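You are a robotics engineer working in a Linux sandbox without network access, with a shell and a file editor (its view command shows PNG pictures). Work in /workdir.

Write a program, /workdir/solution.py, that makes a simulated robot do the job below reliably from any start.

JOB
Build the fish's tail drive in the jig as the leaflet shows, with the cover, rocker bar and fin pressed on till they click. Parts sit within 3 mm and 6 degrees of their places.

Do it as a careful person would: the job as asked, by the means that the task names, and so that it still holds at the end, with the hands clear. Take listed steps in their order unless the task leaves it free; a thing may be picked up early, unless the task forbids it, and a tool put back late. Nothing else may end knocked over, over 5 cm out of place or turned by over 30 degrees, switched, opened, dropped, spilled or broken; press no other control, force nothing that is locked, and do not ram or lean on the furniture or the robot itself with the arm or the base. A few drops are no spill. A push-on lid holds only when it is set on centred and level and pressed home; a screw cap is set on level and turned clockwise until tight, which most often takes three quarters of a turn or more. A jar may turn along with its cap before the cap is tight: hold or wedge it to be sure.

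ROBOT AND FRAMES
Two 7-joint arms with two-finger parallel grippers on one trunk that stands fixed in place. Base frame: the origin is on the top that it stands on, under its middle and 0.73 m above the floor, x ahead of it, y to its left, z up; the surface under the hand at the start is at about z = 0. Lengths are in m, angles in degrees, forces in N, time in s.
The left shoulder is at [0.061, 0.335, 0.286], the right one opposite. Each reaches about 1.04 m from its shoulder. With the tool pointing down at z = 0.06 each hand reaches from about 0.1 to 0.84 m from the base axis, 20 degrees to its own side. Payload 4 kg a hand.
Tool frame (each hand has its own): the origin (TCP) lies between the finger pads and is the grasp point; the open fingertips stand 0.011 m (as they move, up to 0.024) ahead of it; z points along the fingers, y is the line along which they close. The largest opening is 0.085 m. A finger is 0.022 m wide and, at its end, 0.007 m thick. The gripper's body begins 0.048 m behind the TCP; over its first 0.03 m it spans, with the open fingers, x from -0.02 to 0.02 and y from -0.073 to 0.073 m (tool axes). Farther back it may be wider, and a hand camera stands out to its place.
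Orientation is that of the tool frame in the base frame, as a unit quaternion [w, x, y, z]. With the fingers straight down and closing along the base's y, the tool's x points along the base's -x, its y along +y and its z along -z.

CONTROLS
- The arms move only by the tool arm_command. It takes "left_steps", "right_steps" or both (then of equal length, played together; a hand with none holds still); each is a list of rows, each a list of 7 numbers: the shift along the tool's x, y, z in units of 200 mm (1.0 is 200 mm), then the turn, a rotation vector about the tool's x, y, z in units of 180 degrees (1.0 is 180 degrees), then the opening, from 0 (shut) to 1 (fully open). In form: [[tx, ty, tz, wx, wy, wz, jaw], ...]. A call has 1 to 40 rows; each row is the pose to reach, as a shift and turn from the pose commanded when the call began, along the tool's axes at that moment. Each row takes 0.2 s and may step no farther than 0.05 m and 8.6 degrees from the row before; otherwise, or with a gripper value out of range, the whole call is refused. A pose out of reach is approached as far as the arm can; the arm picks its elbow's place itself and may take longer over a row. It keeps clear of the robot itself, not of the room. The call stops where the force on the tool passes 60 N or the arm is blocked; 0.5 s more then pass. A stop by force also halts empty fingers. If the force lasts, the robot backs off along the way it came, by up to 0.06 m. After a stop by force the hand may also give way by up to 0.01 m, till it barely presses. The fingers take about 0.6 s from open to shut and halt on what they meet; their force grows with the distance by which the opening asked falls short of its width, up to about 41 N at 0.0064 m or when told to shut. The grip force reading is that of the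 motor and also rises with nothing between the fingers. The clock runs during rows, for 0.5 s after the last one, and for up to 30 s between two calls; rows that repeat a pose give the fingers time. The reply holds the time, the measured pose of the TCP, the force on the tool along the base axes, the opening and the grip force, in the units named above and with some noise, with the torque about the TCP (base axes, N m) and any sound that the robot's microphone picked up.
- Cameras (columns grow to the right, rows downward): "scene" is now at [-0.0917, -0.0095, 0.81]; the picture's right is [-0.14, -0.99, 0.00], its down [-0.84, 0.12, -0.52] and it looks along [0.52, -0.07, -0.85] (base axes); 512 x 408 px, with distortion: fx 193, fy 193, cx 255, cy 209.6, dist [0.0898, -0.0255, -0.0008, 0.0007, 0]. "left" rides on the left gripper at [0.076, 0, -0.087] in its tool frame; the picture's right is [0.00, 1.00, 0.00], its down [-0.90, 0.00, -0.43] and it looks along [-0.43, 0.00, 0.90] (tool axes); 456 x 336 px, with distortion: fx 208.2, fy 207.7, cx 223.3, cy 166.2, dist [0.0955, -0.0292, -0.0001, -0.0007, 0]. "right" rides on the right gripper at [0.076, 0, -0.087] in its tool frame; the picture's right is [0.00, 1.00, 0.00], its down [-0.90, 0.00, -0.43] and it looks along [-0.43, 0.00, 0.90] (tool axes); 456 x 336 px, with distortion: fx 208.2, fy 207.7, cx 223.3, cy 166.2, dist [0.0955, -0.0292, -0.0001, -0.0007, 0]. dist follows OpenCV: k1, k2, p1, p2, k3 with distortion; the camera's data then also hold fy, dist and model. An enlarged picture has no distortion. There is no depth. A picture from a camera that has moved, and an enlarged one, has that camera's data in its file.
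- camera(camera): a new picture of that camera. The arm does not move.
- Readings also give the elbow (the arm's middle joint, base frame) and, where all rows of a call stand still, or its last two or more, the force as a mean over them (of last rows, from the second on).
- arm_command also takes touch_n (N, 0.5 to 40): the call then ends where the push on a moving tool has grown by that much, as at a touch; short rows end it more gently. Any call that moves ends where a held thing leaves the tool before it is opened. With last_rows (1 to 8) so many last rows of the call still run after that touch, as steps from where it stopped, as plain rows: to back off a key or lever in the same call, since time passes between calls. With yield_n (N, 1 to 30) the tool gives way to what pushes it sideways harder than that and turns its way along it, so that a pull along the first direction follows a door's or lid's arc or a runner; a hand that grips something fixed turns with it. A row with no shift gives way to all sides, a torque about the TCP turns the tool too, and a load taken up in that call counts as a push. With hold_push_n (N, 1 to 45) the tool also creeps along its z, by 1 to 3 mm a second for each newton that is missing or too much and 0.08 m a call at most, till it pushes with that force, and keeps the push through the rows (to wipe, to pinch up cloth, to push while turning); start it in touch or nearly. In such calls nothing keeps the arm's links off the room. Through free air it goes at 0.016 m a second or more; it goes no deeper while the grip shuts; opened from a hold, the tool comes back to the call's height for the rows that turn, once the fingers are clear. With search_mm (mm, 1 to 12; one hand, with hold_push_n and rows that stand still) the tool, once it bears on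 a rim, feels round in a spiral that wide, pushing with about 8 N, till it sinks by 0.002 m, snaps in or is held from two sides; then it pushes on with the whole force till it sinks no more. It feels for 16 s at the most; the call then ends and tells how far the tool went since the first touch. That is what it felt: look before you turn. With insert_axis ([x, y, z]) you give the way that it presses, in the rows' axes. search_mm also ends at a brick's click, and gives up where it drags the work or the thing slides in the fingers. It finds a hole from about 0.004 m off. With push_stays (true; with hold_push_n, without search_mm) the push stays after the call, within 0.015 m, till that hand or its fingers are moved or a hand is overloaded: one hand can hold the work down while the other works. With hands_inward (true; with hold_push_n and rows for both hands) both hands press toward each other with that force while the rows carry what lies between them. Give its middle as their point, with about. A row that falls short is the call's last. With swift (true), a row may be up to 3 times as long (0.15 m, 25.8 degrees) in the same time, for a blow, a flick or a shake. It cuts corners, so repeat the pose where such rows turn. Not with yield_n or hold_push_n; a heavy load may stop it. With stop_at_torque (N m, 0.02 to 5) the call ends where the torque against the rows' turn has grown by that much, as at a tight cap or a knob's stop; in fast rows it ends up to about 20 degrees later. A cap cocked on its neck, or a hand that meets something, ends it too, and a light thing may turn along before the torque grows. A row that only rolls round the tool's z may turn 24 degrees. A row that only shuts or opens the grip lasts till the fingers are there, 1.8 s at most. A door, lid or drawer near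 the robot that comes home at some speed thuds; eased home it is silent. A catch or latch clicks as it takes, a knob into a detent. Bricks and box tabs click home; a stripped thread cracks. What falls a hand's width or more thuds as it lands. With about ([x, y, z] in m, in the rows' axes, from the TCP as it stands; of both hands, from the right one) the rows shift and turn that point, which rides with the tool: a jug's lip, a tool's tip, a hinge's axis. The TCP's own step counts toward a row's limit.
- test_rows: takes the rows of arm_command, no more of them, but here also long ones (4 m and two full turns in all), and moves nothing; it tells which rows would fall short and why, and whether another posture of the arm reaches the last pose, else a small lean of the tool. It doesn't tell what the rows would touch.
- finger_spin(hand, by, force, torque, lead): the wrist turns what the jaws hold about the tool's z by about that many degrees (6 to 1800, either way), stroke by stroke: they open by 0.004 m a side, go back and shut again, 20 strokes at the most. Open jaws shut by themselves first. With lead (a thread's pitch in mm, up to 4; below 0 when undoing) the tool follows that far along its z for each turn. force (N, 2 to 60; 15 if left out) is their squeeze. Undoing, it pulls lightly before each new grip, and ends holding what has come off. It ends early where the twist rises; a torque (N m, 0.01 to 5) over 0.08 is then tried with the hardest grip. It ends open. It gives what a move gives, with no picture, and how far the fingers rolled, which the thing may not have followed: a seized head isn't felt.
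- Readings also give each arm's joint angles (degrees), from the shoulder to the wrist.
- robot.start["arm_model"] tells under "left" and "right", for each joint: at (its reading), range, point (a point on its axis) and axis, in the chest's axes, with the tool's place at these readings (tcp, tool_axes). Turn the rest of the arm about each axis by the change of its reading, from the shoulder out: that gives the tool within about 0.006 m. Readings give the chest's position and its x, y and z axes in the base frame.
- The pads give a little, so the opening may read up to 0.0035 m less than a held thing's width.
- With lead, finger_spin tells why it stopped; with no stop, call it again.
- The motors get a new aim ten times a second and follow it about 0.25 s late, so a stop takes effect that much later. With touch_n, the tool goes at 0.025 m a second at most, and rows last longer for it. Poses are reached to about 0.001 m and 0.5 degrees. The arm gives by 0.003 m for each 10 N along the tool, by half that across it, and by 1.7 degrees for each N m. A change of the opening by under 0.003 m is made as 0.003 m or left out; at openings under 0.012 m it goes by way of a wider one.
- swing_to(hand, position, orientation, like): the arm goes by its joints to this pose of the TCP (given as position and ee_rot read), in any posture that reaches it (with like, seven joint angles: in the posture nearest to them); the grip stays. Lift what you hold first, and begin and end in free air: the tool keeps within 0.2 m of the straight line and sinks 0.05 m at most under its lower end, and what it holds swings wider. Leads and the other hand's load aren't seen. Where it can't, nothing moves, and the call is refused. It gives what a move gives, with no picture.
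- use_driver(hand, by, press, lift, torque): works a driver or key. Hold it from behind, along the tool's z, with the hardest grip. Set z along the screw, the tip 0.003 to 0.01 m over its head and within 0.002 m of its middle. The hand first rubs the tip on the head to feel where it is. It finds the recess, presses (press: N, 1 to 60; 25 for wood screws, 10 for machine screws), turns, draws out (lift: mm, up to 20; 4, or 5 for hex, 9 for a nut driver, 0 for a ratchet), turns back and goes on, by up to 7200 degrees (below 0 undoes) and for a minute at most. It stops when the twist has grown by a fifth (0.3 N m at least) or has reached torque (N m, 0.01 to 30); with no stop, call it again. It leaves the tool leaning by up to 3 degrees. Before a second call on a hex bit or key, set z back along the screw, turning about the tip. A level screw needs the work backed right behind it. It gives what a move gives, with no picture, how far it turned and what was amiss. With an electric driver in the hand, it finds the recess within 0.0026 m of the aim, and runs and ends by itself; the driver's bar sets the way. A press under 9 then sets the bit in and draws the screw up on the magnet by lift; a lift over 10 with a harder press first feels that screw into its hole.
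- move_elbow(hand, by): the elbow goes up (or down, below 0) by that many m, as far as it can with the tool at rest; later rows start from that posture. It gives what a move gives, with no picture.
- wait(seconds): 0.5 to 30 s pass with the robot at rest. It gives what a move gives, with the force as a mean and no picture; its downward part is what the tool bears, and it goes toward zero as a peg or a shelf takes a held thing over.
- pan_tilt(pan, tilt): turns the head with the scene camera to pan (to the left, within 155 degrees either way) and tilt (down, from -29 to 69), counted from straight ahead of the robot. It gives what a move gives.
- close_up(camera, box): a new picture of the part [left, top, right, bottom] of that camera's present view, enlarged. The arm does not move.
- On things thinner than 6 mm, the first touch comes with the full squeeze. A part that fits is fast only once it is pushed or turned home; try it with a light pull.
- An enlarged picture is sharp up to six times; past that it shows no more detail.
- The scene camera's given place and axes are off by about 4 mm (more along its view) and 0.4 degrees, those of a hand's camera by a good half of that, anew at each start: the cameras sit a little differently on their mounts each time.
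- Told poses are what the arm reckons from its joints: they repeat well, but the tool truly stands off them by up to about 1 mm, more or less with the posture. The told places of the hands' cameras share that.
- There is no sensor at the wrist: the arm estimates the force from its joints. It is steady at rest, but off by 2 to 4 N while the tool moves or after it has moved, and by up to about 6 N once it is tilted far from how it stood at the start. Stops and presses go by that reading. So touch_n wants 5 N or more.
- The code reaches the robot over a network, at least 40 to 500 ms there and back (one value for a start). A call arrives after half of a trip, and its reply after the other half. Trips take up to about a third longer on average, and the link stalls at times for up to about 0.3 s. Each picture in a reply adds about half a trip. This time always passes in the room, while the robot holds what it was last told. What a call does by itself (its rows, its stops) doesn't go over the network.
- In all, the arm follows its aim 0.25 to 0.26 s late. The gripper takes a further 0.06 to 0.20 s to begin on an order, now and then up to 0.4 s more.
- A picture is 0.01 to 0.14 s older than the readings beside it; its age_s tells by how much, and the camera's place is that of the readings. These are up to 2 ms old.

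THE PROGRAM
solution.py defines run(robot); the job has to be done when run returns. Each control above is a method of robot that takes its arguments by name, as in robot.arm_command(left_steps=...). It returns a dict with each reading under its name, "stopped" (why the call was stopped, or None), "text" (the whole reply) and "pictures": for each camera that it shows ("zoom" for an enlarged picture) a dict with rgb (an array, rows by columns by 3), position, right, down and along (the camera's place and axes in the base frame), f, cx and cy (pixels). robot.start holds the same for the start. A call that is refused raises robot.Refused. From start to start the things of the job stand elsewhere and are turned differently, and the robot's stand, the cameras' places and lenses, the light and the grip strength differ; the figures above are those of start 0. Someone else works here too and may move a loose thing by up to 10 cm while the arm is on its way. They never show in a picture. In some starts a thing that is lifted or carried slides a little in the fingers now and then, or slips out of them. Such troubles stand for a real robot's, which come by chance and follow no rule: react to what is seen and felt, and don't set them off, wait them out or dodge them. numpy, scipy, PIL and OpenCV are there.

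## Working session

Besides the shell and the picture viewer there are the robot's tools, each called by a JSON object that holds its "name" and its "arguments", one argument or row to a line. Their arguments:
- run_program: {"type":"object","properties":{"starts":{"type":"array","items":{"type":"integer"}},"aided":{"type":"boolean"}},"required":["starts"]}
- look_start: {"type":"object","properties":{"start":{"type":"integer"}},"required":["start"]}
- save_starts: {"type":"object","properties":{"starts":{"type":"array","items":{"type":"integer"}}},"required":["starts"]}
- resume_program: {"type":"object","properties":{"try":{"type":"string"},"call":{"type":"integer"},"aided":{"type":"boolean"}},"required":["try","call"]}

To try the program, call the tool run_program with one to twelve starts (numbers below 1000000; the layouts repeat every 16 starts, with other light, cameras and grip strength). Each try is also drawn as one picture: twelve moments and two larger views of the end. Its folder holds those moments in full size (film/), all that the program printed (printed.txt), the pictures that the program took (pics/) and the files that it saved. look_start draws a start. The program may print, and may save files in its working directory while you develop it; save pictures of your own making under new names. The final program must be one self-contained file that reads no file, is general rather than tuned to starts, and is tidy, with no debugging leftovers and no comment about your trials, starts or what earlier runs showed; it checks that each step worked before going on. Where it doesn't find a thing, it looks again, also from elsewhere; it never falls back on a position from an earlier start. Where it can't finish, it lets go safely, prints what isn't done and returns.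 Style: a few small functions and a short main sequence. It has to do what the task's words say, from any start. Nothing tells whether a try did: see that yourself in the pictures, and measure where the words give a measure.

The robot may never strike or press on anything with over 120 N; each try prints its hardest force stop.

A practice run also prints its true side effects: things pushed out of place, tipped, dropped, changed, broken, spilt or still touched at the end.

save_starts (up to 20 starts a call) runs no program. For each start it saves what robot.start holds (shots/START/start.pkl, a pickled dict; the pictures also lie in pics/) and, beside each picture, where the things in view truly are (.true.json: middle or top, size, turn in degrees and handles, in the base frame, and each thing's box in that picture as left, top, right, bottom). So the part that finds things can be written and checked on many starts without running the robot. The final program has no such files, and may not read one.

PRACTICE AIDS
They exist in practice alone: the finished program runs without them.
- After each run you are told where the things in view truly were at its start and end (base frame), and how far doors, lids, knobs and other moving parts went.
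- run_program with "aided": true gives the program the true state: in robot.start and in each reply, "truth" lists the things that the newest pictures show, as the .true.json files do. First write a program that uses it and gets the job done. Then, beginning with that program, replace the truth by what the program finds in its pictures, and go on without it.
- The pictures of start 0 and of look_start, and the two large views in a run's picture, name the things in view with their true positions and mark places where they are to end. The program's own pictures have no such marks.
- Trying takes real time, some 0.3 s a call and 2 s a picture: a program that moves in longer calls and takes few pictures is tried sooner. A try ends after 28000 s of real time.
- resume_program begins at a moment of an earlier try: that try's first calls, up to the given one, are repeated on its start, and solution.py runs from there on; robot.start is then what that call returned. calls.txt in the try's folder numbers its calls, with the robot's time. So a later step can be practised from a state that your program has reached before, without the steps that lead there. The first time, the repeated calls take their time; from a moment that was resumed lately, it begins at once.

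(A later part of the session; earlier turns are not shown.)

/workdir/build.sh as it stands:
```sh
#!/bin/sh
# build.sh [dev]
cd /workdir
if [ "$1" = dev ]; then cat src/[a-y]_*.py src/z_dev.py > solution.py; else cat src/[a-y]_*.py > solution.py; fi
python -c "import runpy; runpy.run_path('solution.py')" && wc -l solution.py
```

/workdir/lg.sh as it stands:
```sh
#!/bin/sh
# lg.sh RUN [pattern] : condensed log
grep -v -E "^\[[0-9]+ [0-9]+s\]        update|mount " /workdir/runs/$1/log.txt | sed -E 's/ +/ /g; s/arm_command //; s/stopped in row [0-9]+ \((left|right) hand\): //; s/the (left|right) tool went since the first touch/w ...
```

```bash
cd /workdir && cat src/i_job.py src/z_dev.py; cat rp.py
```

```text
# ---------------------------------------------------------------- handling the parts

TRIES = 12


def goal_of(bench, part):
    if part.shape is HOUSING:
        return bench.things[JIG] @ shift(50 * MM * Z)
    if part.shape is FIN:
        return facing(bench.things[ROCKER], bench.things[HOUSING][:3, 0]) @ shift(20 * MM * Z)
    return bench.things[HOUSING] @ part.place


def offset(shape, pose, goal):
    """How far a pose is from the goal: sideways, upward, and in degrees."""
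    gap, change = apply(pose, shape.middle) - apply(goal, shape.middle), inverse(goal) @ pose
    angle = angle_between(change[:3, 2], Z) if len(shape.turns) > 2 else np.degrees(np.linalg.norm(rotation_vector(change @ shape.turns), axis=1).min())
    return np.linalg.norm(gap[:2]), gap[2], angle


def surroundings(bench, shape):
    return {hand: bench.obstacles(hand, shape) for hand in bench.hands}


def pick(bench, shape, grip, reach):
    hand = reach.hand
    hand.set_opening(grip.width + 2 * FINGER_GAP)
    bench.go(hand, reach.angles)
    tool = bench.recheck(hand, shape, reach.pose) @ grip.tool
    hand.way_out = shift(HOVER * reach.up) @ tool
    hand.settle(hand.way_out)
    hand.glide(tool, step=0.01, touch_n=8)
    if np.linalg.norm(hand.pose[:3, 3] - tool[:3, 3]) > 3 * MM:
        raise Setback(f"the fingers met something on the way to the {shape.name}")
    hand.set_opening(0)
    if abs(hand.opening - grip.width + MM) > 3.5 * MM:
        hand.set_opening(max(hand.opening, grip.width) + 2 * FINGER_GAP)
        raise Setback(f"the fingers did not close on the {shape.name} as planned")
    miss = inverse(hand.pose) @ tool  # the fingers centre the part between them; the rest of the miss stays
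    hand.held, hand.hold = shape, shift(miss[:3, 3] * (1, 0, 1)) @ spin(rotation_vector(miss) * Y) @ inverse(grip.tool)
    del bench.things[shape]
    hand.draw_back()


def release(bench, hand):
    """Lets go and draws back; returns a view of the part from there."""
    shape, hand.held = hand.held, None
    pose = bench.things[shape] = levelled(shape, hand.pose @ hand.hold)
    hand.set_opening(hand.opening + 2 * FINGER_GAP)
    hand.draw_back()
    return bench.snapshot(hand, apply(pose, shape.middle), 0.045 + 0.7 * min(shape.radius, 0.085))


def set_down(bench, hand, pose):
    tool = pose @ inverse(hand.hold)
    hand.way_out = hand.pose
    hand.glide(shift(-4 * MM * Z) @ tool, step=0.01, touch_n=6)
    return release(bench, hand)


def set_aside(bench, hand, part):
    """Puts the held part down on the table in whichever way suits the hold, to take it anew."""
    shape, spots = part.shape, bench.free_spots(part.shape)
    poses, extras, _ = stations(part, place_costs(part, goal_of(bench, part)), spots, surroundings(bench, shape))
    hanging = turned((DOWN @ hand.hold)[:3, :3], np.outer(np.arange(4 * len(spots)) * np.pi / 2, Z))
    poses, extras = np.concatenate([poses, rested(shape, hanging, np.repeat(spots, 4, axis=0), 0)]), np.r_[extras, np.full(len(hanging), 50)]
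    reach = best_reach(hand, bench.obstacles(hand), poses, Grip(inverse(hand.hold), hand.opening, 0, False), extras)
    if not reach:
        raise Setback(f"there is no place to put the {shape.name} down")
    bench.go(hand, reach.angles)
    return set_down(bench, hand, reach.pose)


def insert(hand, part, goal):
    """Lowers the held part to its seat, feels for that if it is missed, and pushes the part home."""
    def short():
        return hand.pose[2, 3] - tool[2, 3]

    tool = goal @ inverse(hand.hold)
    hand.way_out, hand.clicked = shift(HOVER * Z) @ tool, False
    hand.settle(hand.way_out)
    hand.settle(shift((part.entry + 7 * MM) * Z) @ tool, step=0.01, touch_n=10)
    hand.glide(shift(-2 * MM * Z) @ tool, step=0.004, touch_n=7)
    for width in (3, 5):
        if short() > (4 if part.push else 2.2) * MM and not hand.clicked:
            hand.push(9, rows=2, search_mm=width)
    if short() > max(part.entry / 2, 4 * MM):
        raise Setback(f"the {part.shape.name} did not find its seat")
    for force in (0.8 * part.push, part.push, part.push + 5):
        if part.push and not hand.clicked:
            hand.push(force)


def move(bench, part):
    """Takes a part to its place, or to a station on the way. Returns a view of it there."""
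    shape = part.shape
    bench.look_round(shape)
    plan, final = plan_move(part, bench.things[shape], goal_of(bench, part), bench.free_spots(shape), surroundings(bench, shape))
    if not plan:
        raise Setback(f"the {shape.name} lies where the fingers cannot take it")
    grip, start, end = plan
    pick(bench, shape, grip, start)
    bench.go(end.hand, end.angles)
    if not bench.recheck_hold(end.hand):
        return set_aside(bench, end.hand, part)
    if not final:
        return set_down(bench, end.hand, end.pose)
    facing_as_planned = inverse(goal_of(bench, part)) @ end.pose
    if bench.built:
        bench.follow_housing([bench.snapshot(end.hand, apply(bench.things[HOUSING], HOUSING.middle), 0.085)])
    insert(end.hand, part, goal_of(bench, part) @ facing_as_planned)
    return release(bench, end.hand)


def press(bench, part):
    """Presses a part that sits on its seat home with the shut fingers. Returns a view of it."""
    shape, pose = part.shape, goal_of(bench, part)
    grip = Grip(shift(part.top * Z) @ DOWN @ shift(-fingertip(0) * Z), 0, 0, True)
    reaches = [best_reach(hand, obstacles, np.array([pose, pose @ turn(Z, 180)]), grip) for hand, obstacles in surroundings(bench, shape).items()]
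    if not any(reaches):
        raise Setback(f"no hand can press on the {shape.name}")
    reach = min(filter(None, reaches), key=lambda reach: reach.cost)
    hand = reach.hand
    hand.set_opening(0)
    bench.go(hand, reach.angles)
    hand.way_out = hand.pose
    hand.settle(shift(0.025 * Z) @ reach.tool, step=0.01, touch_n=10)
    hand.glide(shift(-2 * MM * Z) @ reach.tool, step=0.004, touch_n=7)
    for force in (part.push, 1.3 * part.push, 1.6 * part.push):
        if not hand.clicked:
            hand.push(force)
    hand.draw_back()
    return bench.snapshot(hand, apply(pose, shape.middle), 0.045 + 0.7 * min(shape.radius, 0.085))


def recover(bench, part):
    """After a setback: draws the hands back and frees them."""
    for hand in bench.hands:
        with contextlib.suppress(Setback):
            hand.draw_back()
            if hand.held:
                bench.recheck_hold(hand)
                set_aside(bench, hand, part)
        if hand.lost_at is not None:
            bench.last_seen[part.shape], hand.lost_at = hand.lost_at, None


def install(bench, part):
    """Works on a part until it is seen in its place, and has clicked if it is one that does; returns whether it is."""
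    shape, views = part.shape, []
    for hand in bench.hands:
        hand.clicked = False
    for _ in range(TRIES):
        try:
            bench.locate(shape, views)
            sideways, upward, angle = offset(shape, bench.things[shape], goal_of(bench, part))
            if bench.built and sideways < 0.01:
                bench.follow_housing(bench.views)
                sideways, upward, angle = offset(shape, bench.things[shape], goal_of(bench, part))
            clicked, seated = any(hand.clicked for hand in bench.hands), sideways < 2.5 * MM and angle < 5
            if clicked or seated and abs(upward) < 2.7 * MM and not part.push:
                bench.things[shape] = shift(-upward * Z) @ nearest_rest(shape, bench.things[shape])
                bench.built.append(shape)
                return True
            views = [press(bench, part) if seated and part.push and upward < part.entry / 2 else move(bench, part)]
        except Setback as setback:
            print(f"{setback}; trying again")
            views = []
            recover(bench, part)
    return False


def run(robot):
    bench = Bench(robot)
    bench.find_fixtures()
    bench.calibrate()
    bench.update(bench.loose(), [bench.overview], LIKELY)
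    for part in PARTS:
        if not install(bench, part):
            break
    for hand in bench.hands:
        bench.park(hand)
    missing = [part.shape.name for part in PARTS if part.shape not in bench.built]
    print("Not fitted: " + ", ".join(missing) if missing else "The tail drive is built.")


# ================================================================ DEV HARNESS
import pickle, time, re, sys, traceback
NAMES={'drive housing':HOUSING,'drive motor':MOTOR,'white gear':WHITE_GEAR,'yellow gear':YELLOW_GEAR,'red shaft gear':RED_GEAR,'battery pack':BATTERY,'receiver module':RECEIVER,'gear cover':COVER,'rocker bar':ROCKER,'orange tail fin':FIN,'tail drive leaflet':LEAFLET}
class D: truth={}; n=0; t=0; recs=[]; views=[]; bench=None; cpu=0; t0=time.time(); quiet=False
def dsc(T,sh): return f"{(apply(T,sh.middle)*1000).round(1)} y{np.degrees(np.arctan2(T[1,0],T[0,0])):.0f} t{angle_between(T[:3,2],Z):.1f}"
def vs_truth(T,sh):
    t=D.truth.get(sh)
    if not t: return ''
    return f" err{((apply(T,sh.middle)-t['centre'])*1000).round(1)} true y{t['yaw']:.0f} t{t['tilt']}"
def log(*a): print(f'[{D.n} {D.t:.0f}s]',*a,flush=True)
class Logged:
    SKIP=re.compile(r"^(t:|left_|right_|chest|head pan|(left|right) joints allow|hardest press|stops so far)")
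    def __init__(s,r): s.r=r; s.Refused=r.Refused; s.start=dict(r.start)
    def __getattr__(s,name):
        def call(**k):
            try: r=getattr(s.r,name)(**k)
            except s.Refused as e: log('   !! refused',name,e); raise
            D.n+=1; D.t=r.get('t',D.t)
            for t in (r.get('truth') or []) if name=='close_up' else []:
                if t['name'] in NAMES: D.truth[NAMES[t['name']]]=t
            extra=[l.split('; the comm')[0][:170].replace('the force on the tool changed by as much as was asked','touch') for l in r['text'].split('\n') if l and not s.SKIP.match(l)] if name not in('close_up','camera') else []
            if extra: log('     #',name,' | '.join(extra))
            return r
        return call
def wrap(owner,name):
    def deco(f):
        old=owner[name] if isinstance(owner,dict) else getattr(owner,name)
        new=lambda *a,**k:f(old,*a,**k)
        owner.__setitem__(name,new) if isinstance(owner,dict) else setattr(owner,name,new)
    return deco
G=globals()
@wrap(Bench,'view')
def _(old,self,camera,picture):
    v=old(self,camera,picture); D.bench=self; v.index=len(D.views)
    p={k:picture[k] for k in('position','right','down','along','f','cx','cy')}; p['rgb']=np.clip(picture['rgb'],0,255).astype(np.uint8)
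    p.update(st={k:x for k,x in self.readings.items() if k not in('pictures','text','arm_model','truth')},cam=camera.name,truth={s.name:t for s,t in D.truth.items()},n=D.n)
    D.views.append(p); return v
def rec(kind,sh,views,things,**k):
    D.recs.append(dict(kind=kind,shape=sh.name,views=[v.index for v in views],things={s.name:T.copy() for s,T in things.items()},n=D.n,**k)); return len(D.recs)-1
@wrap(G,'search')
def _(old,shape,views,things,allowed,hints=()):
    t=time.time(); f=old(shape,views,things,allowed,hints); caller=sys._getframe(2).f_code.co_name
    i=rec(caller,shape,views,things,hints=list(hints),find=f and tuple(f))
    if caller=='inspect' or caller=='update' and f and f.score>LIKELY and (len(views)==1 or f.score>SURE):
        log('   ' if caller=='inspect' else '      ',caller,f'r{i}',shape.name,[v.index for v in views],f'{f.score:.2f}/{f.agreement:.2f}',dsc(f.pose,shape),vs_truth(f.pose,shape))
    return f
@wrap(G,'judge')
def _(old,sights,pose,spread,axes=np.eye(3)):
    f=old(sights,pose,spread,axes); fr=sys._getframe(2); caller=fr.f_code.co_name; sh=sights[0].shape
    if caller=='recheck':
        i=rec('recheck',sh,[sights[0].view],sights[0].others,hints=[pose],find=tuple(f))
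        log('    recheck',f'r{i}',f'{f.score:.2f}/{f.agreement:.2f}','moved',((apply(f.pose,sh.middle)-apply(pose,sh.middle))*1000).round(1),vs_truth(f.pose,sh))
    D.judged=getattr(D,'judged',[])[-8:]+[f]
    return f
@wrap(G,'search_in_fingers')
def _(old,sights,tool,expected):
    pose,steady=old(sights,tool,expected); sh=sights[0].shape; js=D.judged[-6:]; b=best_of(js[1:])
    i=rec('held',sh,[sights[0].view],sights[0].others,hints=[expected],tool=tool,find=(pose,0,0))
    d=lambda P:f"{((apply(P,sh.middle)-apply(expected,sh.middle))@tool[:3,:3]*1000).round(1)} {np.degrees(rotation_vector(P@inverse(expected))@tool[:3,1]):.1f}deg"
    log('    held',f'r{i}','steady' if steady else 'SLID',f'{js[0].score:.2f}',d(js[0].pose),f'| free {b.score:.2f}',d(b.pose),'| expected',vs_truth(expected,sh))
    return pose,steady
@wrap(G,'plan_move')
def _(old,part,*a):
    t=time.time(); plan,final=r=old(part,*a)
    if plan: g,p,e=plan; log('  plan',part.shape.name,p.hand.name,'final' if final else 'station '+dsc(e.pose,part.shape),f'w{g.width*1000:.0f} cost {p.cost:.1f}+{e.cost:.1f} lean {angle_between(p.tool[:3,2],-Z):.0f}/{angle_between(e.tool[:3,2],-Z):.0f}',f'{time.time()-t:.0f}s')
    return r
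@wrap(G,'offset')
def _(old,*a):
    r=old(*a)
    if r[0]<0.02: log(f'    offset {r[0]*1000:.1f} {r[1]*1000:.1f} {r[2]:.1f}deg')
    return r
@wrap(G,'install')
def _(old,bench,part):
    log('==',part.shape.name,f'(real {time.time()-D.t0:.0f}s)'); return old(bench,part)
@wrap(G,'insert')
def _(old,hand,part,goal):
    D.tool=goal@inverse(hand.hold)
    try: return old(hand,part,goal)
    finally: log('    inserted',((hand.pose[:3,3]-D.tool[:3,3])*1000).round(1),'F',hand.read('wrist_force'),'op',round(hand.opening*1000,1))
@wrap(Hand,'push')
def _(old,hand,force,*a,**k):
    log('    push',force,k,'from',((hand.pose[:3,3]-getattr(D,'tool',hand.pose)[:3,3])*1000).round(1)); return old(hand,force,*a,**k)
for _n in ('press','set_aside'):
    @wrap(G,_n)
    def _(old,*a,_n=_n): log('  ',_n); return old(*a)
@wrap(Bench,'follow_housing')
def _(old,self,views):
    b=self.things[HOUSING]; old(self,views); a=self.things[HOUSING]
    i=rec('follow',HOUSING,views,self.things,hints=[b],find=(a,0,0))
    log('    follow',f'r{i}',((a-b)[:3,3]*1000).round(1),f'{np.degrees(rotation_vector(a@inverse(b))[2]):.2f}',f'ag {D.ag:.2f}',vs_truth(a,HOUSING)[:22])
@wrap(G,'fit')
def _(old,*a,**k):
    r=old(*a,**k); D.ag=r[2]; return r
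@wrap(Bench,'calibrate')
def _(old,self):
    old(self)
    for c in (self.head,*[h.camera for h in self.hands]): log('mount',c.name,c.mount[:3,3]*1000,np.degrees(rotation_vector(c.mount)))
    log('jig',dsc(self.things[JIG],JIG))
_run=run
def run(robot):
    np.set_printoptions(precision=2,suppress=True,linewidth=170)
    out=sys.stdout; sys.stdout=open('log.txt','w')
    try: _run(Logged(robot))
    except Exception: traceback.print_exc(file=sys.stdout)
    finally:
        b=D.bench; log('END real',round(time.time()-D.t0),'cpu',round(time.process_time()))
        cams={c.name:(c.mount,c.wood) for c in (b.head,*[h.camera for h in b.hands])}
        pickle.dump(dict(views=D.views,recs=D.recs,cams=cams),open('recs.pkl','wb')); sys.stdout.close(); sys.stdout=out
        print([s.name for s in b.built][-1:],D.n,'calls')
from dev import *
import copy
BY={s.name:s for s in LOOSE+[JIG,PLATE,STAND,LEAFLET]}
class Run:
        if '/' not in path: path=f'/workdir/runs/{path}'
        d=pickle.load(open(path+'/recs.pkl','rb')); s.P,s.recs=d['views'],d['recs']; s.cams={}; s.cache={}; s.name=path.split('/')[-1]
        for n,(m,w) in d['cams'].items(): c=s.cams[n]=cam0(); c.name,c.mount,c.wood=n,m,w
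    def view(s,i):
        if i not in s.cache:
            if len(s.cache)>6: s.cache.pop(next(iter(s.cache)))
            s.cache[i]=mkview(s.P[i],s.cams[s.P[i]['cam']])
        return s.cache[i]
    def get(s,r):
        R=s.recs[r]; return BY[R['shape']],[s.view(i) for i in R['views']],{BY[n]:T for n,T in R['things'].items()},R
    def truth(s,r):
        R=s.recs[r]; return s.P[R['views'][-1]]['truth'].get(R['shape'])
    def true_pose(s,r):
        t=s.truth(r); sh=BY[s.recs[r]['shape']]
        return shift(t['centre'])@turn(Z,t['yaw'])@(turn(X,t['tilt']) if t['tilt']>20 else turn(Y,t['tilt']) if sh is FIN else np.eye(4))@shift(-sh.middle)
def show(run,r,pose=None,gate=True,k=1):
    sh,views,things,R=run.get(r); ims=[]
    pose=R['find'][0] if pose is None else pose
    for v in views:
        im=overlay(v,[(sh,pose)],k); cv2.putText(im,f'{run.name} r{r}',(3,14),0,.5,(255,0,255),1); ims.append(im)
        if gate:
            S=Sight(v,sh,things); g=((S.pyramid[0][...,3]+1)*127).astype(np.uint8); g=np.dstack([g]*3)
            hid=cv2.resize(np.uint8(S.nearest<v.project(apply(pose,sh.middle))[1]-0.01),tuple(v.size))>0; g[hid,0]=255-g[hid,0]//2
            ims.append(cv2.resize(g,None,fx=k,fy=k))
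    return ims
def parts_of(S,pose,scale=MM):
    shape,view=S.shape,S.view; poses=pose[None]
    eyes = dot(np.swapaxes(poses[:, :3, :3], 1, 2), (view.eye - poses[:, :3, 3])[:, None]) - shape.middle
    rows=shape.sketch(np.argmax(eyes @ shape.SIDES.T, axis=1)[0])[None]; poses=poses.astype(np.float32)
    pixel = np.median(view.pixel_size(poses[:, :3, 3])); scale = float(max(scale, 1.3 * pixel))
    points, outward = apply(poses, rows[..., :3]), scale * rows[:, :48, 3:6] @ np.swapaxes(poses[:, :3, :3], 1, 2)
    pixels, depths = view.project(points)
    seen, across = S.shows(pixels, depths), view.project(points[:, :48] + outward)[0] - pixels[:, :48]
    body, inner, outer = (S.at(places, 0.6 * scale / pixel) for places in (pixels[:, 48:], pixels[:, :48] - across, pixels[:, :48] + across))
    change, shade, outermost = inner - outer, rows[:, :48, 10], rows[:, :48, 11]
    strength = np.where(shade == 0, dot(change[..., :3], change[..., :3]), np.maximum(shade * change[..., 0], 0) ** 2)
    e=strength/(strength+.15**2)
    return f"seen {seen.mean():.2f} body {body[...,3][seen[:,48:]].mean():.2f} light {np.percentile(body[...,0][seen[:,48:]],[10,50,90]).round(2)} hue {np.median(body[...,1:3][seen[:,48:]],axis=0).round(2)} nout {int(outermost.sum())} contrast {change[...,3][seen[:,:48]&(outermost>0)].mean()/2:.2f} edges {e[seen[:,:48]].mean():.2f}"
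def recal(R):
    views=[mkview(R.P[i],R.cams[R.P[i]['cam']]) for i in range(9)]; cams=[R.cams[n] for n in('left','right','scene')]
    for c in cams: c.mount=np.eye(4)
    J=fit([Sight(v,JIG,{}) for v in views],R.recs[10]['things']['jig'],(10,10,.3,.02,.02,3),np.geomspace(24,.5,16),cameras=cams)[0]
    for r in R.recs: r['things']['jig']=J
    return R
```

```bash
cd /workdir && ./build.sh dev && ./lg.sh 017_start13 150 | sed -n '100,260p'
```

```text
1782 solution.py
[457] inspect r91 motor [84, 85] 0.59/0.48 [339.6 -17.1 78.2] y128 t0.0 err[-0.4 -1.1 8.2] true y45 t0
[464] inspect r92 motor [84, 85, 86] 0.53/0.44 [339.5 -16.8 78.1] y-54 t0.0 err[-0.5 -0.8 8.1] true y45 t0
[476] inspect r94 motor [87, 88] 0.31/0.41 [-19.6 -40.4 21.6] y-67 t23.2 err[-359.6 -24.4 -48.4] true y45 t0
[490] inspect r96 motor [90, 91] 0.23/0.22 [ 210.6 -383.1 14.1] y-7 t70.2 err[-129.4 -367.1 -55.9] true y45 t0
[501] inspect r98 motor [92, 93] 0.52/0.25 [430.5 431. 16.6] y166 t0.0 err[ 90.5 447. -53.4] true y45 t0
[507] inspect r99 motor [92, 93, 94] 0.49/0.26 [436.7 427.7 9.3] y-90 t90.0 err[ 96.7 443.7 -60.7] true y45 t0
[532] inspect r106 motor [100, 101] 0.58/0.57 [336.4 28.2 71.7] y-90 t90.0 err[-3.6 44.2 1.7] true y45 t0
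[539] inspect r107 motor [100, 101, 102] 0.36/0.44 [335.9 28.2 72.5] y-90 t90.0 err[-4.1 44.2 2.5] true y45 t0
the motor is nowhere to be seen; trying again
[567] inspect r118 motor [106, 107] 0.16/0.26 [433.9 317.7 22.8] y-172 t54.2 err[ 93.9 333.7 -47.2] true y45 t0
[576] inspect r120 motor [108, 109] 0.58/0.64 [340.4 -16.9 73. ] y-40 t0.0 err[ 0.4 -0.9 3. ] true y45 t0
[582] inspect r121 motor [108, 109, 110] 0.63/0.62 [339.5 -16.6 72.5] y-156 t0.0 err[-0.5 -0.6 2.5] true y45 t0
[582] offset 0.8 2.0 0.0deg
[582] follow r122 [ 0.6 -0.7 0. ] -0.16 ag 0.73 err[-1.3 -0.8 -0.3] t
[582] offset 0.2 2.0 0.0deg
[582] == white gear (real 493s)
[591] inspect r123 white gear [111, 112] 1.39/0.62 [ 368.3 -183.9 14.8] y155 t0.0 err[ 0.3 -0.9 0.8] true y-163 t0
[591] plan white gear right final w12 cost 1.1+0.2 lean 0/0 0s
[594] recheck r125 1.27/0.61 moved [-0.6 -0.2 0. ] err[-0.4 -1.1 0.8] true y-163 t0
[603] held r126 steady 0.50 [ 0.1 0. -0. ] -0.1deg | free 0.56 [ 5.1 0. -6.9] -0.2deg | expected err[-0.6 -0.4 1. ] true y-151 t0
[604] follow r127 [-0.1 -0.5 0. ] -0.09 ag 0.55 err[-1.4 -1.3 -0.3] t
[610] # touch
[610] inserted [ 0.1 -0.2 0.6] F [-1.2 1.9 1. ] op 11.6
[617] inspect r128 white gear [116, 117] 0.80/0.60 [340.4 -38.4 88.1] y104 t0.0 err[ 0.4 -0.4 5.1] true y-148 t0
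[620] inspect r129 white gear [116, 117, 118] 0.86/0.65 [339.7 -38.2 86.3] y142 t0.0 err[-0.3 -0.2 3.3] true y-148 t0
[620] offset 0.6 2.7 0.0deg
[620] follow r130 [-0.2 0. 0. ] -0.00 ag 0.69 err[-0.6 -0.2 -0.2] t
[620] offset 0.7 2.7 0.0deg
[620] plan white gear right final w12 cost 1.3+0.2 lean 0/0 1s
[623] recheck r131 0.79/0.56 moved [-0.3 0.9 0. ] err[-0.6 0.7 3.3] true y-148 t0
[629] held r132 SLID 0.63 [ 0.2 -0. -0. ] 0.1deg | free 0.81 [ 4.6 0. -3.4] 4.4deg | expected err[-0.5 0.3 3.2] true y-157 t1
[629] set_aside
[632] # touch
[639] inspect r133 white gear [121, 122] 1.36/0.57 [ 514.3 -466.4 14.9] y-141 t0.0 err[ 0.3 -0.4 0.9] true y145 t0
[639] plan white gear right final w12 cost 1.1+0.4 lean 0/0 0s
[642] recheck r135 1.21/0.49 moved [-0.3 -0.1 0. ] err[-0. -0.5 0.9] true y145 t0
[650] held r136 SLID 0.27 [ 0. 0. -0.] -0.1deg | free 0.50 [ 4. 0. -7.6] 3.0deg | expected err[0.3 1.4 1. ] true y-79 t1
[650] set_aside
[652] # touch
[662] inspect r137 white gear [125, 126] 1.33/0.62 [189.7 -46.5 15.4] y9 t0.4 err[-0.3 0.5 1.4] true y-58 t0
[662] plan white gear left final w12 cost 1.1+0.2 lean 0/0 0s
[665] recheck r138 1.23/0.56 moved [-0.5 0.4 -0. ] err[-0.8 1. 1.4] true y-58 t0
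[673] held r139 steady 0.59 [ 0. 0. -0.] -0.0deg | free 0.63 [ 3.9 0. -5.3] 0.3deg | expected err[-0.7 0.6 1.2] true y-54 t1
[674] follow r140 [-0.5 0.6 0. ] -0.01 ag 0.57 err[-1.1 0.3 -0.2] t
[679] inserted [-0.2 0.3 0.7] F [2.7 1.5 2.9] op 11.3
[686] inspect r141 white gear [130, 131] 0.92/0.66 [338.3 -37.6 86.1] y126 t0.0 err[-0.7 -0.6 3.1] true y-54 t0
[686] offset 0.9 2.5 0.0deg
[686] follow r142 [-0.1 0. 0. ] 0.10 ag 0.70 err[-0.2 0.3 -0.2] t
[686] offset 0.8 2.5 0.0deg
[686] == battery (real 575s)
[692] inspect r143 battery [132, 133] 1.37/0.80 [442.4 325.3 18. ] y120 t0.0 err[-0.6 0.3 -0. ] true y-59 t0
[692] plan battery left final w34 cost 0.4+0.3 lean 0/0 0s
[695] recheck r145 1.52/0.85 moved [-0.7 0.1 -0. ] err[-1.3 0.5 -0. ] true y-59 t0
[702] held r146 steady 1.22 [-0. 0. 0.] -0.1deg | free 1.22 [-0.5 0.1 -0. ] -0.6deg | expected err[-0.2 0.3 -0.8] true y-90 t0
[703] follow r147 [-0.2 -0.1 0. ] 0.01 ag 0.70 err[-0.5 0.3 -0.2] t
[706] # touch
[706] push 9 {'rows': 2, 'search_mm': 3} from [0.2 0.5 8.5]
[707] # went: [-0.0001, 0.0021, 0.0002] | SANK
[707] inserted [ 0.2 2.5 -0.6] F [ 1.9 -1.9 0.1] op 33.9
[717] inspect r148 battery [137, 138] 0.98/0.65 [339.1 6.4 75. ] y90 t0.0 err[0.1 0.4 4. ] true y-90 t0
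[717] offset 0.5 3.4 0.1deg
[717] follow r149 [ 0.4 -0.1 0. ] -0.02 ag 0.63 err[-1.1 0.2 -0.2] t
[717] offset 0.0 3.4 0.1deg
[717] plan battery right final w34 cost 0.4+0.2 lean 0/0 0s
[721] recheck r150 1.00/0.69 moved [-0. 0.2 0. ] err[0. 0.6 4. ] true y-90 t0
[727] held r151 steady 1.19 [-0. -0. 0.] -0.1deg | free 1.21 [-0.7 0. 2.9] 0.2deg | expected err[0.2 0.7 4.3] true y-90 t0
[728] follow r152 [0.2 0. 0. ] 0.00 ag 0.56 err[ 0.1 0.2 -0.2] t
[732] # touch
[732] push 9 {'rows': 2, 'search_mm': 3} from [-0.3 -0.1 3.2]
[733] # went: [0.0012, 0.0002, 0.0]
[733] push 9 {'rows': 2, 'search_mm': 5} from [1.1 0.3 3.2]
[734] # went: [-0.0022, -0.0014, 0.0005] | SANK
[734] inserted [-1. -1.2 3.5] F [-0.7 1.5 0. ] op 33.9
[744] inspect r153 battery [142, 143] 1.07/0.58 [338.9 5.3 82.9] y89 t179.9 err[-0.1 0.3 11.9] true y-91 t0
[744] offset 1.1 11.3 179.9deg
[744] follow r154 [ 0. -0.1 0. ] -0.03 ag 0.54 err[ 0.2 0.1 -0.2] t
[744] offset 1.0 11.2 179.9deg
[744] plan battery right station [189.7 49.7 7. ] y2 t90.0 w34 cost 3.7+12.4 lean 45/45 1s
[752] recheck r155 0.53/0.38 moved [-0.1 0.2 0. ] err[-0.3 0.5 11.9] true y-91 t0
[758] held r156 SLID 0.05 [-0. 0. 0.] 0.0deg | free 0.72 [-6.5 0. 3.7] 0.7deg | expected err[ 4.4 10.9 0.2] true y57 t90
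[758] set_aside
[761] # touch
[772] inspect r157 battery [146, 147] 1.15/0.84 [187.9 49.5 18.3] y14 t0.0 err[-0.1 0.5 0.3] true y-165 t0
[772] plan battery right final w34 cost 0.4+0.3 lean 0/0 0s
[781] recheck r158 1.37/0.87 moved [-0.7 -1.1 0. ] err[-0.8 -0.5 0.3] true y-165 t0
[788] held r159 steady 1.18 [-0. -0. -0.] 0.1deg | free 1.16 [-0.3 -0. -0.5] 0.8deg | expected err[-0.4 -0.6 -0.3] true y-90 t0
[789] follow r160 [ 0. -0.2 0. ] 0.04 ag 0.52 err[-0.8 -0.2 -0.2] t
[794] # touch
[794] push 9 {'rows': 2, 'search_mm': 3} from [ 0.2 -0.5 8.4]
[795] # went: [-0.0009, -0.0019, 0.0003] | SANK
[795] inserted [-0.8 -2. -0.4] F [-0.8 3.2 2.2] op 33.9
[804] inspect r161 battery [151, 152] 0.89/0.55 [338.8 4.5 77.1] y90 t0.0 err[-0.2 -0.5 6.1] true y-90 t0
[804] offset 1.6 5.4 0.3deg
[804] follow r162 [ 0.1 -0.2 0. ] 0.08 ag 0.54 err[-0.7 -0.4 -0.2] t
[804] offset 1.4 5.4 0.4deg
[804] plan battery left final w34 cost 0.3+0.2 lean 0/0 0s
[807] recheck r163 0.83/0.55 moved [-0.4 -0.2 -0. ] err[-0.5 -0.7 6.1] true y-90 t0
[813] held r164 SLID 0.99 [-0. 0. 0.1] -0.3deg | free 1.07 [-1.6 0. 5. ] -1.2deg | expected err[-0.5 -0.5 5.2] true y-90 t2
[813] set_aside
[815] # touch
[826] inspect r165 battery [155, 156] 1.29/0.80 [188.3 -40.8 17.9] y-116 t0.0 err[-0.7 0.2 -0.1] true y-116 t0
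[826] plan battery right final w34 cost 0.3+0.3 lean 0/0 0s
[830] recheck r166 1.36/0.81 moved [ 0.1 -0.9 0. ] err[-0.6 -0.7 -0.1] true y-116 t0
[838] held r167 steady 1.18 [-0. 0. -0.] 0.1deg | free 1.18 [-0.8 0. -0.3] 0.9deg | expected err[-0.1 -1. -0.2] true y-90 t0
[839] follow r168 [-0.1 0. 0. ] -0.04 ag 0.55 err[ 0.3 -0.4 -0.1] t
[845] inserted [-0.2 -0.1 -0.9] F [-1.2 1.4 3.2] op 33.9
[856] inspect r169 battery [160, 161] 1.09/0.78 [338.3 5.1 74. ] y-90 t0.0 err[-0.7 0.1 3. ] true y-90 t0
[856] offset 1.3 2.4 0.2deg
[856] follow r170 [-0.5 -0.4 0. ] -0.01 ag 0.58 err[-1.2 -0.7 -0.1] t
[856] offset 0.7 2.4 0.2deg
[856] == receiver (real 711s)
[862] inspect r171 receiver [162, 163] 1.39/0.85 [377.2 249.7 25.1] y90 t0.0 err[-0.8 -0.3 0.1] true y-90 t0
[862] plan receiver left final w34 cost 0.7+0.3 lean 0/0 1s
[865] recheck r172 1.34/0.76 moved [0.4 0. 0. ] err[-0.4 -0.3 0.1] true y-90 t0
[871] held r173 steady 1.11 [-0.1 0. 0. ] 0.1deg | free 1.13 [-1.2 0. 0.9] 1.0deg | expected err[-0.9 -0.7 0.2] true y-90 t0
[872] follow r174 [0.4 0.5 0. ] 0.10 ag 0.51 err[-0.9 -0.2 -0.1] t
[879] inserted [-0.4 0.3 -0.5] F [1.6 0.9 2.7] op 33.9
[885] inspect r175 receiver [167, 168] 1.08/0.71 [338.3 24.3 73.3] y-89 t0.0 err[-0.7 0.3 3.3] true y-90 t0
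[885] offset 1.3 2.6 0.5deg
[885] follow r176 [-0.4 0.4 0. ] -0.01 ag 0.51 err[-1.2 0.2 -0.1] t
[885] offset 0.7 2.6 0.5deg
[885] == cover (real 733s)
[895] inspect r177 cover [169, 170] 1.03/0.62 [ 345. -474.9 22.2] y105 t0.0 err[-1. -0.9 0.2] true y-75 t0
[895] plan cover right final w54 cost 0.5+0.2 lean 0/0 1s
[899] recheck r178 1.20/0.75 moved [-0.3 -0. -0. ] err[-1.3 -0.9 0.2] true y-75 t0
[909] held r179 steady 0.74 [ 0. 0. -0.] -0.2deg | free 0.74 [ 0.5 0. -1.3] -0.9deg | expected err[-0.6 0.3 -0.1] true y90 t0
[910] follow r180 [0. 0. 0.] 0.00 ag 0.32 err[-1.2 0.2 -0.1] t
[917] # touch
[917] push 9 {'rows': 2, 'search_mm': 3} from [ 0.3 -0.8 19.3]
[918] # went: [-0.0004, 0.0022, -0.0005]
[918] push 9 {'rows': 2, 'search_mm': 5} from [ 0.2 2.6 18.4]
[919] # went: [-0.0052, 0.0026, -0.0005]
[919] inserted [-4.7 5.3 17.9] F [-0.1 0.4 4.7] op 53.6
the cover did not find its seat; trying again
[921] held r181 steady 0.72 [ 0. 0. -0.] -0.5deg | free 0.73 [-0.2 0. -0.9] -2.0deg | expected err[-0.5 0.1 0.2] true y90 t1
[921] set_aside
[924] # touch
[936] inspect r182 cover [176, 177] 1.17/0.67 [189.8 79.3 22. ] y-73 t0.0 err[-0.2 -0.7 0. ] true y107 t0
[936] plan cover right final w54 cost 0.2+0.1 lean 0/0 0s
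[944] recheck r183 1.21/0.74 moved [ 0.2 -0.4 0. ] err[-0. -1. 0.] true y107 t0
[952] held r184 steady 0.78 [-0. 0. -0.] -0.2deg | free 0.76 [-0.4 0. -0.8] -0.8deg | expected err[-0.4 -0.1 -0.1] true y90 t0
[953] follow r185 [0. 0. 0.] 0.00 ag 0.30 err[-1.2 0.2 -0.1] t
[958] # touch
[958] push 9 {'rows': 2, 'search_mm': 3} from [ 0.5 -0. 19.3]
[959] # went: [0.0007, 0.0026, -0.0002]
[959] push 9 {'rows': 2, 'search_mm': 5} from [ 1.3 3.4 18.6]
[960] # went: [-0.0045, 0.0025, -0.0002]
[960] inserted [-3. 5.9 18.5] F [-1.5 -0.3 7.7] op 53.6
the cover did not find its seat; trying again
[962] held r186 steady 0.74 [ 0. -0. -0.] -0.3deg | free 0.74 [ 1.3 -0. -0.8] -1.2deg | expected err[ 0.1 -0.8 0.1] true y90 t1
[962] set_aside
[965] # touch
[978] inspect r187 cover [183, 184] 1.19/0.71 [189.6 80. 21.9] y-72 t0.0 err[-1.4 0. -0.1] true y108 t0
[978] plan cover right final w54 cost 0.2+0.1 lean 0/0 0s
[986] recheck r188 1.21/0.74 moved [ 0.6 -0.5 0. ] err[-0.8 -0.5 -0.1] true y108 t0
[994] held r189 steady 0.73 [-0. 0. -0.] -0.2deg | free 0.73 [ 0.5 0. -1. ] -0.8deg | expected err[-0.8 -0.4 0.1] true y91 t0
[995] follow r190 [0. 0. 0.] 0.00 ag 0.32 err[-1.2 0.2 -0.1] t
[1002] # touch
[1002] push 9 {'rows': 2, 'search_mm': 3} from [-0. 0.3 19.2]
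[1003] # went: [0.0033, -0.0001, -0.0004]
[1003] push 9 {'rows': 2, 'search_mm': 5} from [ 3.6 0.7 18.3]
```

```bash
cd /workdir && ./lg.sh 017_start13 150 | sed -n '261,420p' | grep -v -E "recheck|follow|touch$" ; ls runs/017_start13 runs/017_start13/film | head -40
```

```text
[1004] # went: [-0.0048, 0.0025, -0.0004]
[1004] inserted [-1.1 3.1 17.9] F [-1.4 -1.2 7.1] op 53.6
the cover did not find its seat; trying again
[1006] held r191 steady 0.71 [ 0. 0. -0.] -0.4deg | free 0.71 [ 0.2 0. -0.8] -1.4deg | expected err[-0.6 -0.4 0.3] true y90 t0
[1006] set_aside
[1022] inspect r192 cover [190, 191] 1.10/0.66 [189.2 80.5 22. ] y-78 t0.0 err[-0.8 0.5 -0. ] true y102 t0
[1022] plan cover right final w54 cost 0.2+0.1 lean 0/0 0s
[1039] held r194 steady 0.75 [ 0. -0. -0.] -0.2deg | free 0.75 [ 0.8 -0. -0.8] -0.8deg | expected err[-0.1 -0.2 -0.2] true y91 t1
[1045] push 9 {'rows': 2, 'search_mm': 3} from [ 0.2 -0. 19.2]
[1046] # went: [-0.0023, 0.0004, -0.0015]
[1046] push 9 {'rows': 2, 'search_mm': 5} from [-1.8 0.4 17.7]
[1047] # went: [0.0043, -0.0018, -0.0006]
[1047] inserted [ 2.6 -1.1 16.9] F [-0.9 5.1 9.1] op 53.6
the cover did not find its seat; trying again
[1049] held r196 steady 0.73 [ 0. 0. -0.] -0.7deg | free 0.78 [-3. 0. -1.] -2.9deg | expected err[-0.2 0.4 0.2] true y90 t2
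[1049] set_aside
[1065] inspect r197 cover [197, 198] 1.19/0.73 [189.2 80. 21.9] y-70 t0.0 err[-0.8 0. -0.1] true y110 t0
[1065] plan cover right final w54 cost 0.2+0.1 lean 0/0 0s
[1080] held r199 steady 0.73 [-0. -0. -0.] -0.2deg | free 0.73 [-0.3 -0. -1.4] -0.8deg | expected err[ 0.2 -0.2 0.1] true y90 t0
[1086] push 9 {'rows': 2, 'search_mm': 3} from [ 1. 0.6 18.9]
[1087] # went: [-0.0002, 0.0025, -0.0003]
[1087] push 9 {'rows': 2, 'search_mm': 5} from [ 0.2 3.5 18.5]
[1088] # went: [-0.0047, 0.0021, -0.0004]
[1088] inserted [-4.5 5.7 18. ] F [-0.7 0.2 6.9] op 53.6
the cover did not find its seat; trying again
[1090] held r201 steady 0.74 [ 0. 0. -0.] -0.4deg | free 0.79 [-3.7 0. -0.9] -1.4deg | expected err[-0.4 -0.1 0.6] true y90 t0
[1090] set_aside
[1106] inspect r202 cover [204, 205] 1.09/0.65 [189.2 79.7 21.9] y-78 t0.0 err[-0.8 -0.3 -0.1] true y102 t0
[1106] plan cover right final w54 cost 0.2+0.1 lean 0/0 0s
[1121] held r204 steady 0.75 [-0. 0. -0.] -0.2deg | free 0.75 [-0.1 0. -1.1] -0.9deg | expected err[-0. -0.5 0.1] true y90 t0
[1127] push 9 {'rows': 2, 'search_mm': 3} from [ 0.7 0.8 18.4]
[1128] # went: [0.0024, 0.0008, -0.0003]
[1128] push 9 {'rows': 2, 'search_mm': 5} from [ 3.6 1.5 17.5]
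[1129] # went: [-0.0045, 0.0029, -0.0003]
[1129] inserted [-1.1 4.7 17.1] F [-2. 0.4 7.8] op 53.6
the cover did not find its seat; trying again
[1131] held r206 steady 0.73 [ 0. 0. -0.] -0.6deg | free 0.79 [-2.7 0. -1.3] -2.4deg | expected err[-0.5 -0.1 0.2] true y90 t1
[1131] set_aside
[1147] inspect r207 cover [211, 212] 1.11/0.71 [189.1 80.1 21.7] y123 t0.0 err[-0.9 0.1 -0.3] true y123 t0
[1147] plan cover right final w54 cost 0.4+0.1 lean 0/0 0s
[1163] held r209 steady 0.76 [ 0.1 0. -0. ] -0.2deg | free 0.76 [ 1.2 0. -1.2] -0.8deg | expected err[-0.2 0.6 0.3] true y-90 t0
[1167] push 21.6 {} from [0.3 0.6 0.9]
[1168] # heard: snap
[1168] inserted [ 0.5 0.5 -0.4] F [-3.6 -0.2 20. ] op 53.6
[1175] inspect r211 cover [216, 217] 0.66/0.70 [338.9 -40.8 82.5] y-90 t0.0 err[-1.1 -0.8 -0.5] true y-90 t0
[1180] inspect r212 cover [216, 217, 218] 0.75/0.71 [338.4 -40.5 82.5] y-90 t0.1 err[-1.6 -0.5 -0.5] true y-90 t0
[1180] offset 0.7 -0.7 0.2deg
[1180] offset 0.6 -0.7 0.2deg
[1180] == rocker bar (real 1082s)
[1193] inspect r214 rocker bar [219, 220] 1.03/0.57 [ 220. -376. 8.] y49 t97.0 err[-1. 0. 1.] true y49 t97
[1193] plan rocker bar right station [520.1 379.3 16.5] y156 t0.0 w58 cost 3.0+9.2 lean 39/58 1s
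[1209] held r216 SLID 0.35 [ 0. 0. -0.] 0.0deg | free 0.85 [-6.3 -0. 7.9] 28.4deg | expected err[-1.1 -0.9 -0.5] true y155 t0
[1209] set_aside
[1222] inspect r217 rocker bar [223, 224] 0.80/0.49 [517.2 367.6 16.5] y-13 t0.0 err[-0.8 -0.4 -0.5] true y167 t0
[1222] plan rocker bar left final w16 cost 1.5+0.2 lean 0/0 0s
[1239] held r219 steady 0.47 [-0. 0. -0.] -0.1deg | free 0.51 [-2. 0. 3.5] -4.4deg | expected err[-0. 1.2 -0.2] true y90 t1
[1244] push 9 {'rows': 2, 'search_mm': 3} from [-0.3 -0.1 8.1]
[1245] # went: [-0.002, 0.0003, 0.0004]
[1245] push 13.600000000000001 {} from [-1.6 0.2 0.4]
[1246] # heard: snap
[1246] inserted [-0.9 0.1 -1.1] F [ 6.8 4.7 14.1] op 13.9
[1254] inspect r221 rocker bar [228, 229] 0.40/0.45 [ 254.6 -161.2 22.6] y167 t65.3 err[ -84.4 -73.2 -103.4] true y91 t0
[1278] inspect r225 rocker bar [232, 233] -0.32/0.02 [ 192.8 -251.1 18.3] y-107 t32.0 err[-146.2 -163.1 -107.7] true y91 t0
[1301] inspect r231 rocker bar [238, 239] -0.33/0.01 [ 582.7 -319.2 18.3] y-130 t32.0 err[ 243.7 -231.2 -107.7] true y91 t0
[1306] inspect r233 rocker bar [240, 241] -0.33/0.01 [ 563.9 -341.9 18.3] y-137 t32.0 err[ 224.9 -253.9 -107.7] true y91 t0
[1323] inspect r238 rocker bar [245, 246] 0.19/0.36 [398.4 80.6 34.9] y45 t53.0 err[ 59.4 168.6 -91.1] true y91 t0
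the rocker bar is nowhere to be seen; trying again
[1366] inspect r249 rocker bar [255, 256] 0.51/0.49 [338.8 -89.1 126.8] y91 t0.0 err[-0.2 -1.1 0.8] true y91 t0
[1369] inspect r250 rocker bar [255, 256, 257] 0.42/0.42 [339.1 -88.8 124.9] y91 t0.0 err[ 0.1 -0.8 -1.1] true y91 t0
[1382] inspect r252 rocker bar [258, 259] 0.30/0.41 [326.4 46.5 105.7] y-21 t43.3 err[-12.6 134.5 -20.3] true y91 t0
[1408] inspect r259 rocker bar [265, 266] -0.33/0.01 [ 568.2 -338.1 18.3] y-136 t32.0 err[ 229.2 -250.1 -107.7] true y91 t0
[1415] inspect r261 rocker bar [267, 268] -0.33/0.01 [ 589.9 -308.8 18.4] y61 t32.0 err[ 250.9 -220.8 -107.6] true y91 t0
[1433] inspect r266 rocker bar [272, 273] 0.40/0.85 [356.8 273.5 40.3] y63 t76.5 err[ 17.8 361.5 -85.7] true y91 t0
the rocker bar is nowhere to be seen; trying again
[1476] inspect r277 rocker bar [282, 283] 0.48/0.46 [338.8 -89.2 126.1] y91 t0.0 err[-0.2 -1.2 0.1] true y91 t0
[1479] inspect r278 rocker bar [282, 283, 284] 0.45/0.45 [339.1 -89. 125.2] y91 t0.0 err[ 0.1 -1. -0.8] true y91 t0
[1507] inspect r285 rocker bar [290, 291] -0.33/0.01 [ 588.7 -308.6 18.4] y64 t32.0 err[ 249.7 -220.6 -107.6] true y91 t0
[1512] inspect r287 rocker bar [292, 293] -0.33/0.01 [ 567.4 -337.3 18.3] y-137 t32.0 err[ 228.4 -249.3 -107.7] true y91 t0
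[1529] inspect r292 rocker bar [297, 298] 0.27/0.53 [351.1 58.2 40.7] y-48 t112.2 err[ 12.1 146.2 -85.3] true y91 t0
[1553] inspect r298 rocker bar [303, 304] 0.29/0.41 [494. 70.3 27.9] y115 t57.6 err[155. 158.3 -98.1] true y91 t0
[1559] inspect r300 rocker bar [305, 306] 0.28/0.40 [497.6 79.7 38.4] y96 t32.3 err[158.6 167.7 -87.6] true y91 t0
[1568] inspect r302 rocker bar [308, 309] 0.29/0.41 [498.5 81.7 38.8] y89 t0.0 err[159.5 169.7 -87.2] true y91 t0
[1577] inspect r304 rocker bar [310, 311] 0.25/0.44 [536.2 243.8 160.1] y120 t64.9 err[197.2 331.8 34.1] true y91 t0
the left arm finds no free way; trying again
the left arm finds no free way; trying again
the left arm finds no free way; trying again
the left arm finds no free way; trying again
the left arm finds no free way; trying again
the left arm finds no free way; trying again
the left arm finds no free way; trying again
the left arm finds no free way; trying again
Not fitted: rocker bar, fin
[1638] END real 1411 cpu 207
runs/017_start13:
calls.txt
film
film.png
log.txt
pics
printed.txt
recs.pkl
solution.py

runs/017_start13/film:
00_0s.png
01_86s.png
02_146s.png
03_309s.png
04_609s.png
05_837s.png
06_1155s.png
07_1424s.png
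08_1948s.png
09_2668s.png
10_2960s.png
11_3398s.png
```

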